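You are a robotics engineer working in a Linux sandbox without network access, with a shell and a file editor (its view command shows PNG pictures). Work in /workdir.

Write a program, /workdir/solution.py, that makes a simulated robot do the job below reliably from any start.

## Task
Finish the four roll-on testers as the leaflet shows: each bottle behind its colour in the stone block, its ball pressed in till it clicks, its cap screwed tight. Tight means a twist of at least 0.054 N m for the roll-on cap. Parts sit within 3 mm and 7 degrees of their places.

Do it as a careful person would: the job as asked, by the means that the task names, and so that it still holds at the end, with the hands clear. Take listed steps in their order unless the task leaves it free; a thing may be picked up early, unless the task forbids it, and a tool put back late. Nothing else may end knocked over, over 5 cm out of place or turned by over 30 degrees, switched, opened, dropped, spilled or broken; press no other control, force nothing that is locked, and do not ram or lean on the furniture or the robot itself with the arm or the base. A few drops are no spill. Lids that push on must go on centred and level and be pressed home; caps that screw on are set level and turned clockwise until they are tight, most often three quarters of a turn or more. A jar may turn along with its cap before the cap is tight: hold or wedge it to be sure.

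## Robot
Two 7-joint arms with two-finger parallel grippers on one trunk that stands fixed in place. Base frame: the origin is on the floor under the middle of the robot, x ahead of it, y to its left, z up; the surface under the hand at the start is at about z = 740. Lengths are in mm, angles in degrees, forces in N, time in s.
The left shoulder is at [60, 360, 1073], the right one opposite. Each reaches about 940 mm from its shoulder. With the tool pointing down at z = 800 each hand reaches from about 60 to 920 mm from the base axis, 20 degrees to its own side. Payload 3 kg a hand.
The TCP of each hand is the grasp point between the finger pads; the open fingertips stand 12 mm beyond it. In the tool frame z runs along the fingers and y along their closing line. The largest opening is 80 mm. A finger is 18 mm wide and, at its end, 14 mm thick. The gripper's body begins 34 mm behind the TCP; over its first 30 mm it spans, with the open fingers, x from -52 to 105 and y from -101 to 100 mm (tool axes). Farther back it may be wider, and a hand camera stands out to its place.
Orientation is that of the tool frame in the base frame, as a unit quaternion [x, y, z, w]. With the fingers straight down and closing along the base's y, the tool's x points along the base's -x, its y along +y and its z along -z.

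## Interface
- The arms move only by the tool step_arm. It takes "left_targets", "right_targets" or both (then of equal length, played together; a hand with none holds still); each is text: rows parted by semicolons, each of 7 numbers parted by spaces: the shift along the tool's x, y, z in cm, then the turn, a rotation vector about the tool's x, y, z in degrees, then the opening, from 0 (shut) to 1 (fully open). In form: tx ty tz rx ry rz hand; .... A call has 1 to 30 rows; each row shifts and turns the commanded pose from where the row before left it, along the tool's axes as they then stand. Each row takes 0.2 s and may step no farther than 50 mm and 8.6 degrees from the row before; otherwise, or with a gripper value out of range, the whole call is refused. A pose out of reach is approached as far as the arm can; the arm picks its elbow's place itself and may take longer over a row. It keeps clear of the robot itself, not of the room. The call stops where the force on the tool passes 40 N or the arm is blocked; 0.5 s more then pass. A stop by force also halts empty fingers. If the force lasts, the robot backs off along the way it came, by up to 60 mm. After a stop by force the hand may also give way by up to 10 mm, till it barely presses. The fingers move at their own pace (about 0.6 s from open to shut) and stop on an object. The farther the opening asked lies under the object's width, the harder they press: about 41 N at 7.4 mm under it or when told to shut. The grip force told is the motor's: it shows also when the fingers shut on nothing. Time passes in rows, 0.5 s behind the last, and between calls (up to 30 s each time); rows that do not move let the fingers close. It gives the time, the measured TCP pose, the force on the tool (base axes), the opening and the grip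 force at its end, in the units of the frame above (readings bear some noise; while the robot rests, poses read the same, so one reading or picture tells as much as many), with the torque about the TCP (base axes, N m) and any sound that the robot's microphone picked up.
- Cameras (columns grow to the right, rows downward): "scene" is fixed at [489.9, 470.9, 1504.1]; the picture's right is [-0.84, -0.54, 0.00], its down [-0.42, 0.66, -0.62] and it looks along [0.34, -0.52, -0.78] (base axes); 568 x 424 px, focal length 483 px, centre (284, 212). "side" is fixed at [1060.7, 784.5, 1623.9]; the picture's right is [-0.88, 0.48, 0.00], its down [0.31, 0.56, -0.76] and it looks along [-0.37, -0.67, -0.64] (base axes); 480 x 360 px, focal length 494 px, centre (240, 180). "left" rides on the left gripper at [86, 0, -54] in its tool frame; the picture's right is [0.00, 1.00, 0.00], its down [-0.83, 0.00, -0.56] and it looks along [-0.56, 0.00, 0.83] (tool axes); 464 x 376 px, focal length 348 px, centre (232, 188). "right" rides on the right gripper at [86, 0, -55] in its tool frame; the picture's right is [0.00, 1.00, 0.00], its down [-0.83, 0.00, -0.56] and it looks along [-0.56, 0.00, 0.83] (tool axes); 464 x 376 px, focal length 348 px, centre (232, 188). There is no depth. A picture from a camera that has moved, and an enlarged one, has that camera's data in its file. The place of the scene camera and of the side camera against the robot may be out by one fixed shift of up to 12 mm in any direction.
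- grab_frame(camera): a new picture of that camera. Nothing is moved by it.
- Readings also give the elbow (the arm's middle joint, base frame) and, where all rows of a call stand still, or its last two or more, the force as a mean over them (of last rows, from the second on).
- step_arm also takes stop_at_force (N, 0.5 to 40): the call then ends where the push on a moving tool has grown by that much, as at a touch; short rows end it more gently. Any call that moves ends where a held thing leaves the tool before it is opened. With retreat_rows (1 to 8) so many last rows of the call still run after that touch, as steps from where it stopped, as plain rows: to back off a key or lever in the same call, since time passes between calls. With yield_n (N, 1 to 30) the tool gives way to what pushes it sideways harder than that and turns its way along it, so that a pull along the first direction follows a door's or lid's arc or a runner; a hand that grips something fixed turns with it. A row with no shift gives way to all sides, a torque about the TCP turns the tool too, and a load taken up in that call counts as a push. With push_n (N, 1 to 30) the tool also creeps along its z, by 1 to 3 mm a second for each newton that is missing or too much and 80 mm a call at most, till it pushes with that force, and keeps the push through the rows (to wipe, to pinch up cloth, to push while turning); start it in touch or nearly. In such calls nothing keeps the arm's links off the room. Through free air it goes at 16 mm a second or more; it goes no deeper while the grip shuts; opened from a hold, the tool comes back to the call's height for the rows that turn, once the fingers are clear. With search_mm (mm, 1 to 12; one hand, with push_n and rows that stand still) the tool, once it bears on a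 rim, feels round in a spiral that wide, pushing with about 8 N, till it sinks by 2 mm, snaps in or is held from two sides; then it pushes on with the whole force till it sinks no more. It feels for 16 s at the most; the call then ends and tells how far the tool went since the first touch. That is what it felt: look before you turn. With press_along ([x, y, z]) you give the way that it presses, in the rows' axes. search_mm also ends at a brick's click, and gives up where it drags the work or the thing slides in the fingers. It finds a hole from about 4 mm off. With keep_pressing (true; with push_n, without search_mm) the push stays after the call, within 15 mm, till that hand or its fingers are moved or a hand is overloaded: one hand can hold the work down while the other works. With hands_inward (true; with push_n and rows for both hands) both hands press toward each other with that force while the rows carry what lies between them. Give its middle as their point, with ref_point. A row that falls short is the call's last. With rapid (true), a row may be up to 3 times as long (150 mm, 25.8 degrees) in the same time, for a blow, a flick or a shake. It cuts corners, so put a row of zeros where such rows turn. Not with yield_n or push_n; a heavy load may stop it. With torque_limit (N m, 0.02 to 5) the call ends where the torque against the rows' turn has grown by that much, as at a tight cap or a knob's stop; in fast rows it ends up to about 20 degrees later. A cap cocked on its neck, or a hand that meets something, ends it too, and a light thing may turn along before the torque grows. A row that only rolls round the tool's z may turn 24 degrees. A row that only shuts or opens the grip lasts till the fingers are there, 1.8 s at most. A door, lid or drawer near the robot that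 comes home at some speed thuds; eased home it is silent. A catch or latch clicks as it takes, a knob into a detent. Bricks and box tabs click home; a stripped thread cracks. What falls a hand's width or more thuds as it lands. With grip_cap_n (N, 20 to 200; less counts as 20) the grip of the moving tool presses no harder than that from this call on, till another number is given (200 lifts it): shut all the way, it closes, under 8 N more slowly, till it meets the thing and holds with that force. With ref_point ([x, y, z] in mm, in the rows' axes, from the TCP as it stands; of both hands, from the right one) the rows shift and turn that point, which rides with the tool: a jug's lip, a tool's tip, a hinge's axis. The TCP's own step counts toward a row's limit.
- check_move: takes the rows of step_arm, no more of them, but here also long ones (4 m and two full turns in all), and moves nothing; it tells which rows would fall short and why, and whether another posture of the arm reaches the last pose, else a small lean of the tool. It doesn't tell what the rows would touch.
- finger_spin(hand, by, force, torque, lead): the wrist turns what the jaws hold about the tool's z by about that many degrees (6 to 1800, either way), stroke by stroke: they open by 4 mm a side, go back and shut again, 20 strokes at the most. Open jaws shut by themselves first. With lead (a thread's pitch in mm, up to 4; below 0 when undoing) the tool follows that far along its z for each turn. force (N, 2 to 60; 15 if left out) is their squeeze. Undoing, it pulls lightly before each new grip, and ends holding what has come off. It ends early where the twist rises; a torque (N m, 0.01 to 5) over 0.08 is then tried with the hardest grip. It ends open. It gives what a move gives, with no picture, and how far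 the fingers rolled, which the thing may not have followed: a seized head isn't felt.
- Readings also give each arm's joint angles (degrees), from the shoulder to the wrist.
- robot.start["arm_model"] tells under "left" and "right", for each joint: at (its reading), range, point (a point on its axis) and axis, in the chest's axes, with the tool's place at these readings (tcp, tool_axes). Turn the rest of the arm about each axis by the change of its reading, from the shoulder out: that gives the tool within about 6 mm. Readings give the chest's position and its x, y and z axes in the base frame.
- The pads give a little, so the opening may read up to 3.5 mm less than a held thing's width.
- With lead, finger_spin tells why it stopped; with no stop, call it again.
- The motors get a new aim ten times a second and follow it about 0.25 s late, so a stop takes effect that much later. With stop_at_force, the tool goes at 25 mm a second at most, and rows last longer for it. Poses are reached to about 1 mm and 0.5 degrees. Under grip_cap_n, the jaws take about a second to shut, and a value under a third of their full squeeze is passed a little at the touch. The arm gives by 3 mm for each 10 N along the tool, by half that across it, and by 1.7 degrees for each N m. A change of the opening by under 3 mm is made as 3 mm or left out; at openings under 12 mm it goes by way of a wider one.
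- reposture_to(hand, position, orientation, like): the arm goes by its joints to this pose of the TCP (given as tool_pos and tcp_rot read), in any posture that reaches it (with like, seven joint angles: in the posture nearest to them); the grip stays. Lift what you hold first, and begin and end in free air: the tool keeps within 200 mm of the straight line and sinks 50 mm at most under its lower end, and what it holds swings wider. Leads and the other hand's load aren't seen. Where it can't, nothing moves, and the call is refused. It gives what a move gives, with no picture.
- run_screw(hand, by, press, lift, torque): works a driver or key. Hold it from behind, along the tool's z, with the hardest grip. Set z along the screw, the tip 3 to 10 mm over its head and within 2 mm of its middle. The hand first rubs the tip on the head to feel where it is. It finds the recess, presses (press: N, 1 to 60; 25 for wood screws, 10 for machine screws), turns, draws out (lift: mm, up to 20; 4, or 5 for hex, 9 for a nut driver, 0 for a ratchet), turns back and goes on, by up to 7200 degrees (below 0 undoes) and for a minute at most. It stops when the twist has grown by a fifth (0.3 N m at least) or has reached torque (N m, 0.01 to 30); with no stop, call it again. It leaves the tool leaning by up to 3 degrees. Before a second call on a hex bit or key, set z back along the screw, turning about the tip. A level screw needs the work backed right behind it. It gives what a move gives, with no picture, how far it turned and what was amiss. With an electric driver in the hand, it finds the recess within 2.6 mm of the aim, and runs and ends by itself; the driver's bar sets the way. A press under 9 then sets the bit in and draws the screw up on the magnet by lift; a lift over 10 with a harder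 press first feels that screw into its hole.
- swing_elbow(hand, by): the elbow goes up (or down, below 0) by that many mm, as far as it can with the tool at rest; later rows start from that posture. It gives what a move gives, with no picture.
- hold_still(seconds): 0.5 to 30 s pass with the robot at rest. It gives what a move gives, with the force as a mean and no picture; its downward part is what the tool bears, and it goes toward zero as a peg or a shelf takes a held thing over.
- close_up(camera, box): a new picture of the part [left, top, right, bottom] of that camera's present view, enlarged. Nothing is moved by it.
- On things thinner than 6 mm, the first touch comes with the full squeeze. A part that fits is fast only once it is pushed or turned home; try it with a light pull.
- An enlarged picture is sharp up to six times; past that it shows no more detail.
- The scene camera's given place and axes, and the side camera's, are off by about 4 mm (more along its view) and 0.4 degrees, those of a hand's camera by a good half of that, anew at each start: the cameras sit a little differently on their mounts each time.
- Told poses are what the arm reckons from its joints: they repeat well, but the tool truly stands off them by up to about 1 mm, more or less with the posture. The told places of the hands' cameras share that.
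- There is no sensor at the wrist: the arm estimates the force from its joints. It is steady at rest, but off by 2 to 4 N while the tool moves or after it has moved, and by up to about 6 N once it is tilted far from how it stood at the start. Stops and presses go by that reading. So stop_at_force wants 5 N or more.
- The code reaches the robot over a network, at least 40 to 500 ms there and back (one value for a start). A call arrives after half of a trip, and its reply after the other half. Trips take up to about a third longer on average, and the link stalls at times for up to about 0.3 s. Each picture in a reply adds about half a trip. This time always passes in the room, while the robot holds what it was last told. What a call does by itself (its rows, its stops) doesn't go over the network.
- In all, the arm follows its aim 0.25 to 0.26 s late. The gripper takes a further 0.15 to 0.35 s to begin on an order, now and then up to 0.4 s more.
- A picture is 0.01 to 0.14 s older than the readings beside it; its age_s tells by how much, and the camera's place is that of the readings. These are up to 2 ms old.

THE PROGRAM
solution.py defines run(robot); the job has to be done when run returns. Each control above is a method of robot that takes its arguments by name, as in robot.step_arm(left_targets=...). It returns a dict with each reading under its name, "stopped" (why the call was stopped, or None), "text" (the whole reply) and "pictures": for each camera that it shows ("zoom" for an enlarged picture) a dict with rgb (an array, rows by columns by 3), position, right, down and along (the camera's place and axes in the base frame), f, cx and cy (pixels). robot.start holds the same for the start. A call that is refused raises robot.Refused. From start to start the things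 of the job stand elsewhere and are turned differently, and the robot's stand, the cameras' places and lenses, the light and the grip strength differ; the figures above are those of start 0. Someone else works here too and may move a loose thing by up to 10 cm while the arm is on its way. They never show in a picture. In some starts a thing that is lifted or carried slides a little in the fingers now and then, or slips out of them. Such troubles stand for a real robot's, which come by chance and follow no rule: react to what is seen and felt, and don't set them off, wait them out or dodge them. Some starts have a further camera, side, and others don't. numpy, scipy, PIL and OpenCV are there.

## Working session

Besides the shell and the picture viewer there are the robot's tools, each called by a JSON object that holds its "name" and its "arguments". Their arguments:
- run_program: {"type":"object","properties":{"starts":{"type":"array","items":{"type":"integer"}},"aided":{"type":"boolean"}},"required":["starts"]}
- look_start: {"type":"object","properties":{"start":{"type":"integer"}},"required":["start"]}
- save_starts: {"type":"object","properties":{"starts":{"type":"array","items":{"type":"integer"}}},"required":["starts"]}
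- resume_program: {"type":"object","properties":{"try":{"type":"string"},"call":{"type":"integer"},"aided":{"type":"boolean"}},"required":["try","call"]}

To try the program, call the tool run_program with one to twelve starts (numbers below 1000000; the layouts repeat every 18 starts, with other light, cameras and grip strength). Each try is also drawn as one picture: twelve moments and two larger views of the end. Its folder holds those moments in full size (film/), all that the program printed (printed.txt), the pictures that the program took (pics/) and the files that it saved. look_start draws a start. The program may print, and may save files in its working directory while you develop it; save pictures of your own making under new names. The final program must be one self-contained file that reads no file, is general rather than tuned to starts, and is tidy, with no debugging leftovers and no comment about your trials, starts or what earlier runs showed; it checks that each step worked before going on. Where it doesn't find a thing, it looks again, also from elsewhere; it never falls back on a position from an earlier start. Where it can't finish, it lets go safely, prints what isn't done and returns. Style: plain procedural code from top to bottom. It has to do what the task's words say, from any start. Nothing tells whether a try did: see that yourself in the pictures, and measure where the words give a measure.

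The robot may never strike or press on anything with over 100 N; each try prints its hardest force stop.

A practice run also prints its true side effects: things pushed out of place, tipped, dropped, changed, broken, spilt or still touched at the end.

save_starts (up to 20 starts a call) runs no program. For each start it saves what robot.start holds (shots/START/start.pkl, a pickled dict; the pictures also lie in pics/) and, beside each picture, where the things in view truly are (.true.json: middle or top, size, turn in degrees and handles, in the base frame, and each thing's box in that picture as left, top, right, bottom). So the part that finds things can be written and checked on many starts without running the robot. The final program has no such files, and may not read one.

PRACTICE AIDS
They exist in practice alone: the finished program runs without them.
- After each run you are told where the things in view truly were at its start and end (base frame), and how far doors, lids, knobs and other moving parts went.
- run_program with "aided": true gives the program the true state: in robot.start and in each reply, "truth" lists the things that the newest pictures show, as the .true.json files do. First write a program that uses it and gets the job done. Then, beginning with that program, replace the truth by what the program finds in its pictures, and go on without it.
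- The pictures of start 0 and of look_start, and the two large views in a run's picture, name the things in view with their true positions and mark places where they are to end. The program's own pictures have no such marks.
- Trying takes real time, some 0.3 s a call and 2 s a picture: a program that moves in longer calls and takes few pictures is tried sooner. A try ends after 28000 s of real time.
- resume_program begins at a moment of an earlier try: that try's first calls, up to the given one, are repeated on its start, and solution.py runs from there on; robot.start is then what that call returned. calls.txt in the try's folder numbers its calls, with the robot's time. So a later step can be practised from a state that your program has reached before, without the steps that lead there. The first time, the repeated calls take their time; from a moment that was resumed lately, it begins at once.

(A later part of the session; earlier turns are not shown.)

```bash
cd /workdir; sed -n 1400,1800p solution.py
```

```text
# ---------------------------------------------------------------- handling parts

PECKS = [(0, 0, 0), (2, 0, 0), (-2, 0, 0), (4, 0, 0), (-4, 0, 0), (1, 2, 0), (1, -2, 0), (-2, -2, 0), (-2, 2, 0)]


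def downward(rig, hand):
    return Rotation.from_quat(reading(rig, hand, "tcp_rot")).inv().apply([0, 0, -1]).round(4).tolist()


def feel_to(rig, hand, pose, force):
    """Goes slowly toward a pose till something is felt; tells whether it was. An early stop has to come twice."""
    for _ in range(2):
        path = between(tool_pose(rig, hand), [pose], 3, 2)
        stopped = play(rig, hand, rows_along(rig, hand, path), stop_at_force=force)
        check_hold(rig, hand)
        if not stopped or np.linalg.norm((tool_pose(rig, hand) - pose)[:3]) < 11:
            break
    return bool(stopped)


def press(rig, hand, force, rows, **options):
    """Plays rows while pushing straight down, then eases the push off."""
    play(rig, hand, rows, push_n=force, press_along=downward(rig, hand), **options)
    if force > 10:
        play(rig, hand, still(5), push_n=1.5, press_along=downward(rig, hand))
    check_hold(rig, hand)


def holds(rig, hand):
    return -5 < reading(rig, hand, "opening") - rig["load"][hand]["width"] < 1.5


def check_hold(rig, hand):
    load = rig["load"][hand]
    if load is not None and not holds(rig, hand):
        raise Trouble(f"the {load['kind']} is not in the fingers")


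def lift(rig, hand, rise):
    stopped = play(rig, hand, rows_up(rig, hand, rise, 12))
    check_hold(rig, hand)
    if stopped:
        raise Trouble(f"the {hand} arm was stopped: {stopped}")


def close_on(rig, hand, grasp, load):
    """Brings the open fingers round a part and shuts them on it."""
    if feel_to(rig, hand, grasp, 8) and np.linalg.norm((tool_pose(rig, hand) - grasp)[:3]) > 3:
        raise Trouble(f"the fingers met something on the way to the {load['kind']}")
    set_opening(rig, hand, 0)
    rig["load"][hand] = load
    check_hold(rig, hand)


def let_go(rig, hand):
    load, rig["load"][hand] = rig["load"][hand], None
    set_opening(rig, hand, load["opening"])


def shed_cap(rig, hand):
    """Lets go of a cap on its bottle and sinks a little. A cap jammed in a pad holds the hand up, and is rocked off."""
    top = tool_pose(rig, hand)[2]
    rig["load"][hand], rig["opening"][hand] = None, approach_opening("cap")
    rows = still(2)
    for rock in (5, 7, 9, 11):
        play(rig, hand, rows + rows_up(rig, hand, -3, 1.5))
        if top - tool_pose(rig, hand)[2] > 1.8:
            return
        rows = [[0, 0, 0, 0, way * rock / 2, 0] for way in (1, 1, -1, -1, -1, -1, 1, 1)]
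    raise Trouble("the cap hangs on a finger")


def pick_up(rig, world, part, seat):
    """Takes a loose part off its place; gives the plan for it."""
    for _ in range(4):
        plan = choose_plan(rig, world, part, seat)
        hand, planned = plan["hand"], part["pose"]
        rig["opening"][hand] = plan["load"]["opening"]
        travel(rig, hand, world, backed_off(plan["grasp"], look_rise(part)), tolerance=2)
        examine(rig, hand, world, part)
        if apart(part["pose"], planned) < 4 and np.abs(wrap(part["pose"] - planned)[3:]).max() < 8:
            break
    else:
        raise Trouble(f"the {part['kind']} shows in another pose at each look")
    grasp, load = grasp_pose(part, plan["grasp"][3], *plan["grip"])
    move(rig, hand, [backed_off(grasp, look_rise(part) - 8)])
    close_on(rig, hand, grasp, load)
    world["loose"] = [each for each in world["loose"] if each is not part]
    lift(rig, hand, 15)
    return plan


def sight_load(rig, hand, view):
    """Corrects the pose of the part in the fingers from a view of it; gives the view without that part."""
    tool, load = tool_pose(rig, hand), rig["load"][hand]
    pose = slid_pose(view, tool, load)
    rig["load"][hand] = dict(load, offset=to_frame(tool, pose[:3]), tilt=pose[4] - tool[4] * (not load["turn"]))
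    return without([view], [dict(kind=load["kind"], pose=pose)], 3)[0]


def set_down(rig, hand, world, part, goal, release):
    """Puts the held part on the table."""
    travel(rig, hand, world, backed_off(release, place_rise(part["kind"])), tolerance=2)
    if goal[4] % 180 == 0:
        sight_load(rig, hand, take_view(rig, hand))
        release = release_pose(goal, rig["load"][hand], release[3])
    move(rig, hand, [release + UP * 20], tolerance=2)
    feel_to(rig, hand, release - UP * 4, 5)
    let_go(rig, hand)
    move(rig, hand, [backed_off(tool_pose(rig, hand), look_rise(part))], tolerance=3)
    topples = goal[4] % 90 != 0
    world["loose"].append(dict(kind=part["kind"], colour=part["colour"], pose=goal, shifted=True, stray=topples))


def aim(rig, hand, world, slot, yaw):
    """Holds the part over its seat and looks at both; gives the tool's pose that would bring it home."""
    kind = rig["load"][hand]["kind"]
    seat = seat_pose(world, slot, kind)
    for _ in range(3):
        waiting = backed_off(release_pose(seat, rig["load"][hand], yaw), place_rise(kind))
        travel(rig, hand, world, waiting, tolerance=2)
        view = sight_load(rig, hand, take_view(rig, hand))
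        if kind != "bottle":
            bottle = sight_bottle(view, world, slot)
            seat[:2] = (bottle + seat_pose(world, slot, kind))[:2] / 2
        elif is_flat(view, world, slot) or sight_block(view, world):
            seat = seat_pose(world, slot, kind)
        else:
            raise Trouble("the block is not where it was seen")
        release = release_pose(seat, rig["load"][hand], yaw)
        if np.abs(backed_off(release, place_rise(kind)) - waiting).max() < 5:
            return release
    raise Trouble(f"the {kind} does not come to rest over its place")


def has_clicked(rig, world, slot):
    return any(apart(place, seat_pose(world, slot, "ball")) < 25 for place in rig["clicks"])


def lower(rig, hand, release):
    """Lowers the held part over its seat till it bears on something."""
    kind = rig["load"][hand]["kind"]
    over = release + UP * PARTS[kind]["entry"]
    move(rig, hand, [over + UP * 12, over + UP * 5], tolerance=0.6, stop_at_force=12)
    if not feel_to(rig, hand, release - UP * 7, 6):
        lift(rig, hand, PARTS[kind]["entry"] + 20)
        raise Trouble(f"the {kind} finds nothing to rest on")


def on_rim(rig, hand, release):
    return tool_pose(rig, hand)[2] - release[2] > PARTS[rig["load"][hand]["kind"]]["rim"]


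def put_in(rig, hand, world, slot, yaw):
    """Sets the held part into or onto its seat, and presses a bottle or a ball home.

    On a rim, a bottle or a cap feels round for the way in. A ball would tip in the fingers, so it is set down anew."""
    kind = rig["load"][hand]["kind"]
    for search in (3, 5, 7):
        release = aim(rig, hand, world, slot, yaw)
        for shift in PECKS if kind == "ball" else PECKS[:1]:
            lower(rig, hand, np.array([*to_base(release * [1, 1, 1, 1, 0], shift)[0], *release[3:]]))
            if not on_rim(rig, hand, release):
                break
        if on_rim(rig, hand, release) and kind != "ball":
            press(rig, hand, 9, still(2), search_mm=search)
        if not on_rim(rig, hand, release):
            if kind != "cap":
                press(rig, hand, PARTS[kind]["push"], still(5))
            if kind != "ball" or has_clicked(rig, world, slot):
                return
        lift(rig, hand, PARTS[kind]["entry"] + 20)
    raise Trouble(f"the {kind} does not go into its place")


def expect(world, kind, slot):
    """Notes that a part is in its place, or may be."""
    world["stacks"][slot].setdefault(kind, THREAD_RISE if kind == "cap" else 0)


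def choose_part(rig, world, kind, slot):
    """The handiest loose part for a slot. Where there is none, it is to be felt for in the slot itself."""
    parts = [part for part in world["loose"] if part["kind"] == kind and part["colour"] in (None, COLOURS[slot])]
    if not parts:
        expect(world, kind, slot)
        raise Trouble(f"no {kind} is to be seen")
    part = min(parts, key=lambda part: apart(part["pose"], seat_pose(world, slot, kind)) + 300 * lies(part)
               + 600 * part.get("stray", 0) - 2000 * ("shifted" in part))
    if part.get("stray") or (lies(part) and kind != "cap"):
        inspect(rig, world, part)
    part["stray"] = True
    return part


def bring(rig, world, kind, slot):
    """Takes a loose part of this kind to a slot and presses it in; gives the hand, which then stands over it."""
    for _ in range(4):
        part, seat = choose_part(rig, world, kind, slot), seat_pose(world, slot, kind)
        plan = pick_up(rig, world, part, seat)
        hand = plan["hand"]
        if plan["goal"] is seat:
            break
        set_down(rig, hand, world, part, plan["goal"], plan["release"])
    else:
        raise Trouble(f"the {kind} cannot be brought to its place")
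    put_in(rig, hand, world, slot, plan["release"][3])
    expect(world, kind, slot)
    if kind == "cap":
        shed_cap(rig, hand)
    else:
        let_go(rig, hand)
    lift(rig, hand, 12)
    move(rig, hand, [backed_off(tool_pose(rig, hand), 38)], tolerance=3)
    return hand


def sits_home(rig, hand, world, kind, slot):
    """Looks whether the bottle stands in its hole, or whether its ball shows on it."""
    view = take_view(rig, hand)
    bottle = sight_bottle(view, world, slot)
    if kind == "bottle":
        return apart(bottle, seat_pose(world, slot, kind)) < 2.5
    ball = bottle + UP * (PARTS["ball"]["seat"] - PARTS["bottle"]["seat"])
    return match([view], "ball on bottle", ball[None])[0] > 0.5


def look_from(rig, hand, world, look, slot):
    """Takes the hand to a pose over a bottle in the block; gives the bottle's pose and the view."""
    travel(rig, hand, world, look, tolerance=2)
    view = take_view(rig, hand)
    return sight_bottle(view, world, slot), view


def tap(rig, hand, look, bottle, kind, force):
    """Presses shut fingertips on the top part of a tester; gives how far that stands over its seat."""
    top = bottle[2] + PARTS[kind]["seat"] - PARTS["bottle"]["seat"] + PARTS[kind]["length"] / 2
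    touch = np.array([*bottle[:2], top + pad_drop(look[4]), *look[3:]])
    move(rig, hand, [touch + UP * 28], tolerance=1)
    set_opening(rig, hand, 0)
    if feel_to(rig, hand, touch - UP * 9, 5) and force and -2.5 < tool_pose(rig, hand)[2] - touch[2] < 10:
        press(rig, hand, force, still(6))
    rise = tool_pose(rig, hand)[2] - touch[2]
    lift(rig, hand, 25)
    return rise


def push_home(rig, world, kind, slot):
    """Feels whether a part is in its place; a bottle or a ball is pressed down there."""
    part = dict(kind=kind, pose=seat_pose(world, slot, kind))
    hand, _, look = best_arc(rig, world, part, [1])
    rig["opening"][hand] = approach_opening(kind)
    bottle, _ = look_from(rig, hand, world, look, slot)
    rise = tap(rig, hand, look, bottle, kind, 0 if kind == "cap" else 30)
    if rise < -2.5 or (kind == "bottle" and rise > 10):
        del world["stacks"][slot][kind]
        raise Trouble(f"the {kind} is not in its place")
    if rise > 2.5 and kind != "cap":
        raise Trouble(f"the {kind} stands {rise:.1f} mm too high")


def label_shades(view, pose):
    """The colours round the side of a bottle's label that faces the camera."""
    angles = np.radians(bearing(to_frame(pose, view["position"])) + np.arange(-70, 71, 10))
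    points = np.stack(np.broadcast_arrays(10 * np.cos(angles), 10 * np.sin(angles), np.arange(-12, 10)[:, None]), -1)
    return view["surfaces"][(*pixels_of(view, to_base(pose, points)), SURFACES.index("pale"))].mean(0)


def turn_cap(rig, hand, arc, bottle, angle, force):
    """Turns a cap clockwise, stroke by stroke, while pressing its bottle on the seat to keep that from turning."""
    cap = dict(kind="cap", pose=bottle + UP * (PARTS["cap"]["seat"] - PARTS["bottle"]["seat"] + 1))
    strokes = int(np.ceil(angle / (arc[0, 3] - arc[-1, 3])))
    yaws = arc[0, 3] - np.linspace(0, angle / strokes, int(angle / strokes / 8) + 2)
    poses, loads = zip(*[grasp_pose(cap, yaw, arc[0, 4]) for yaw in yaws])
    move(rig, hand, [backed_off(poses[0], look_rise(cap) - 8)])
    for stroke in range(strokes):
        if stroke:
            move(rig, hand, [tool_pose(rig, hand) + UP * 5, poses[0] + UP * 3], tolerance=2.5)
        close_on(rig, hand, poses[0], loads[0])
        press(rig, hand, force, rows_along(rig, hand, poses[1:] + tool_pose(rig, hand) - poses[0]))
        if tool_pose(rig, hand)[3] > yaws[-1] + 10:
            raise Trouble("the hand was held up while it turned the cap")
        shed_cap(rig, hand)
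    lift(rig, hand, 32)


def screw_tight(rig, world, slot):
    """A cap is tight when it is down and a further turn drags the pressed bottle round with it."""
    part = dict(kind="cap", pose=seat_pose(world, slot, "cap"))
    hand, arc, look = best_arc(rig, world, part, range(4, 17))
    rig["opening"][hand] = approach_opening("cap")
    bottle, _ = look_from(rig, hand, world, look, slot)
    turn_cap(rig, hand, arc, bottle, THREAD_TURN, 7)
    bottle, view = look_from(rig, hand, world, look, slot)
    for _ in range(6):
        before = label_shades(view, bottle)
        turn_cap(rig, hand, arc, bottle, 130, 25)
        bottle, view = look_from(rig, hand, world, look, slot)
        if np.abs(label_shades(view, bottle) - before).sum() > 2.5:
            break
    else:
        raise Trouble("the cap does not come to a stop")
    rise = tap(rig, hand, look, bottle, "cap", 0)
    if abs(rise) > 2.5:
        raise Trouble(f"the cap stands {rise:.1f} mm off its height")


def finish(rig, world, kind, slot):
    """Does one step for one tester and checks it."""
    hand = None if kind in world["stacks"][slot] else bring(rig, world, kind, slot)
    if hand is None or (kind != "cap" and not sits_home(rig, hand, world, kind, slot)):
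        push_home(rig, world, kind, slot)
    if kind == "ball" and not has_clicked(rig, world, slot):
        raise Trouble("the ball has not clicked")
    if kind == "cap":
        screw_tight(rig, world, slot)


def free_hands(rig, world):
    """Puts down what a hand still holds, and lifts both hands clear. What was lost over its place may be in it."""
    for hand in HANDS:
        load = rig["load"][hand]
        if load is not None:
            part = dict(kind=load["kind"], colour=load["colour"], pose=held_pose(tool_pose(rig, hand), load))
            slot = np.argmin(apart(to_base(world["block"], HOLES), part["pose"]))
            over = apart(seat_pose(world, slot, part["kind"]), part["pose"]) < 12
            if holds(rig, hand) and not (over and part["kind"] in world["stacks"][slot]):
                lay_aside(rig, hand, world, part)
            else:
                let_go(rig, hand)
                if over and part["colour"] in (None, COLOURS[slot]):
                    expect(world, part["kind"], slot)
        rise = world["table"] + 150 - tool_pose(rig, hand)[2]
        if rise > 0:
            play(rig, hand, rows_up(rig, hand, rise, 20))


def lay_aside(rig, hand, world, part):
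    """Puts the held part on a bare place, standing or lying as the grip allows."""
    load, shape = rig["load"][hand], PARTS[part["kind"]]
    options = []
    for spot in free_spots(world, part):
        goals = [np.array([*spot + [0, 0, shape["length"] / 2], 0, tilt]) for tilt in (0, 180)]
        goals += [np.array([*spot + [0, 0, shape["radius"]], yaw, 90]) for yaw in range(-180, 180, 45)]
        for goal in goals:
            poses, costs = release_options(rig, hand, world, load, goal, [])
            options.append((costs.min(), goal, poses[costs.argmin()]))
    for cost, goal, release in sorted(options, key=lambda option: option[0])[:6]:
        way = route(rig, hand, world, tool_pose(rig, hand), backed_off(release, place_rise(part["kind"])), load)
        if np.isfinite(cost) and can_reach(rig, hand, way + [release]):
            set_down(rig, hand, world, part, goal, release)
            return
    raise Trouble(f"there is no place to put the {part['kind']} down")


# ---------------------------------------------------------------- the job

# How often the steps of one kind are gone through before those of the next. What is left gets a second turn.
ROUNDS = 4


def run(robot):
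    rig = make_rig(robot)
    world = dict(table=740.0, block=None, holder=None, leaflet=None, loose=[], doubted=[], bare=np.zeros((0, 3)),
                 stacks=[{} for _ in COLOURS], done=set(), set_up=False)
    known = False
    for kind in 2 * list(PARTS):
        for slot, colour in list(enumerate(COLOURS)) * ROUNDS:
            if kind != next((each for each in PARTS if (each, slot) not in world["done"]), None):
                continue
            try:
                if not known:
                    free_hands(rig, world)
                    survey(rig, world)
                known = False
                finish(rig, world, kind, slot)
            except (Trouble, robot.Refused) as trouble:
                print(f"{colour} tester, {kind}: {trouble}")
                rig["shunned"] += [tool_pose(rig, hand) for hand in HANDS]
                continue
            world["done"].add((kind, slot))
            world["stacks"][slot][kind] = 0
            known = True
    try:
        free_hands(rig, world)
        for hand in HANDS:
            park(rig, hand, world)
    except (Trouble, robot.Refused) as trouble:
        print(f"while clearing the hands: {trouble}")
    undone = [f"{colour} {kind}" for kind in PARTS for slot, colour in enumerate(COLOURS)
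              if (kind, slot) not in world["done"]]
    print("Not done: " + ", ".join(undone) if undone else "All four testers are finished.")
```

```bash
cd /workdir; md5sum solution.py runs/048_start66/solution.py runs/047_start54/solution.py; python3 dev/lint.py; grep -nE "open\(|truth|pickle|np\.load|imread|imwrite" solution.py
```

```text
3ba67a0e369e94ddfd0f371dde7d18d6  solution.py
3ba67a0e369e94ddfd0f371dde7d18d6  runs/048_start66/solution.py
3ba67a0e369e94ddfd0f371dde7d18d6  runs/047_start54/solution.py
unused in find_parts spots
1793 lines
```

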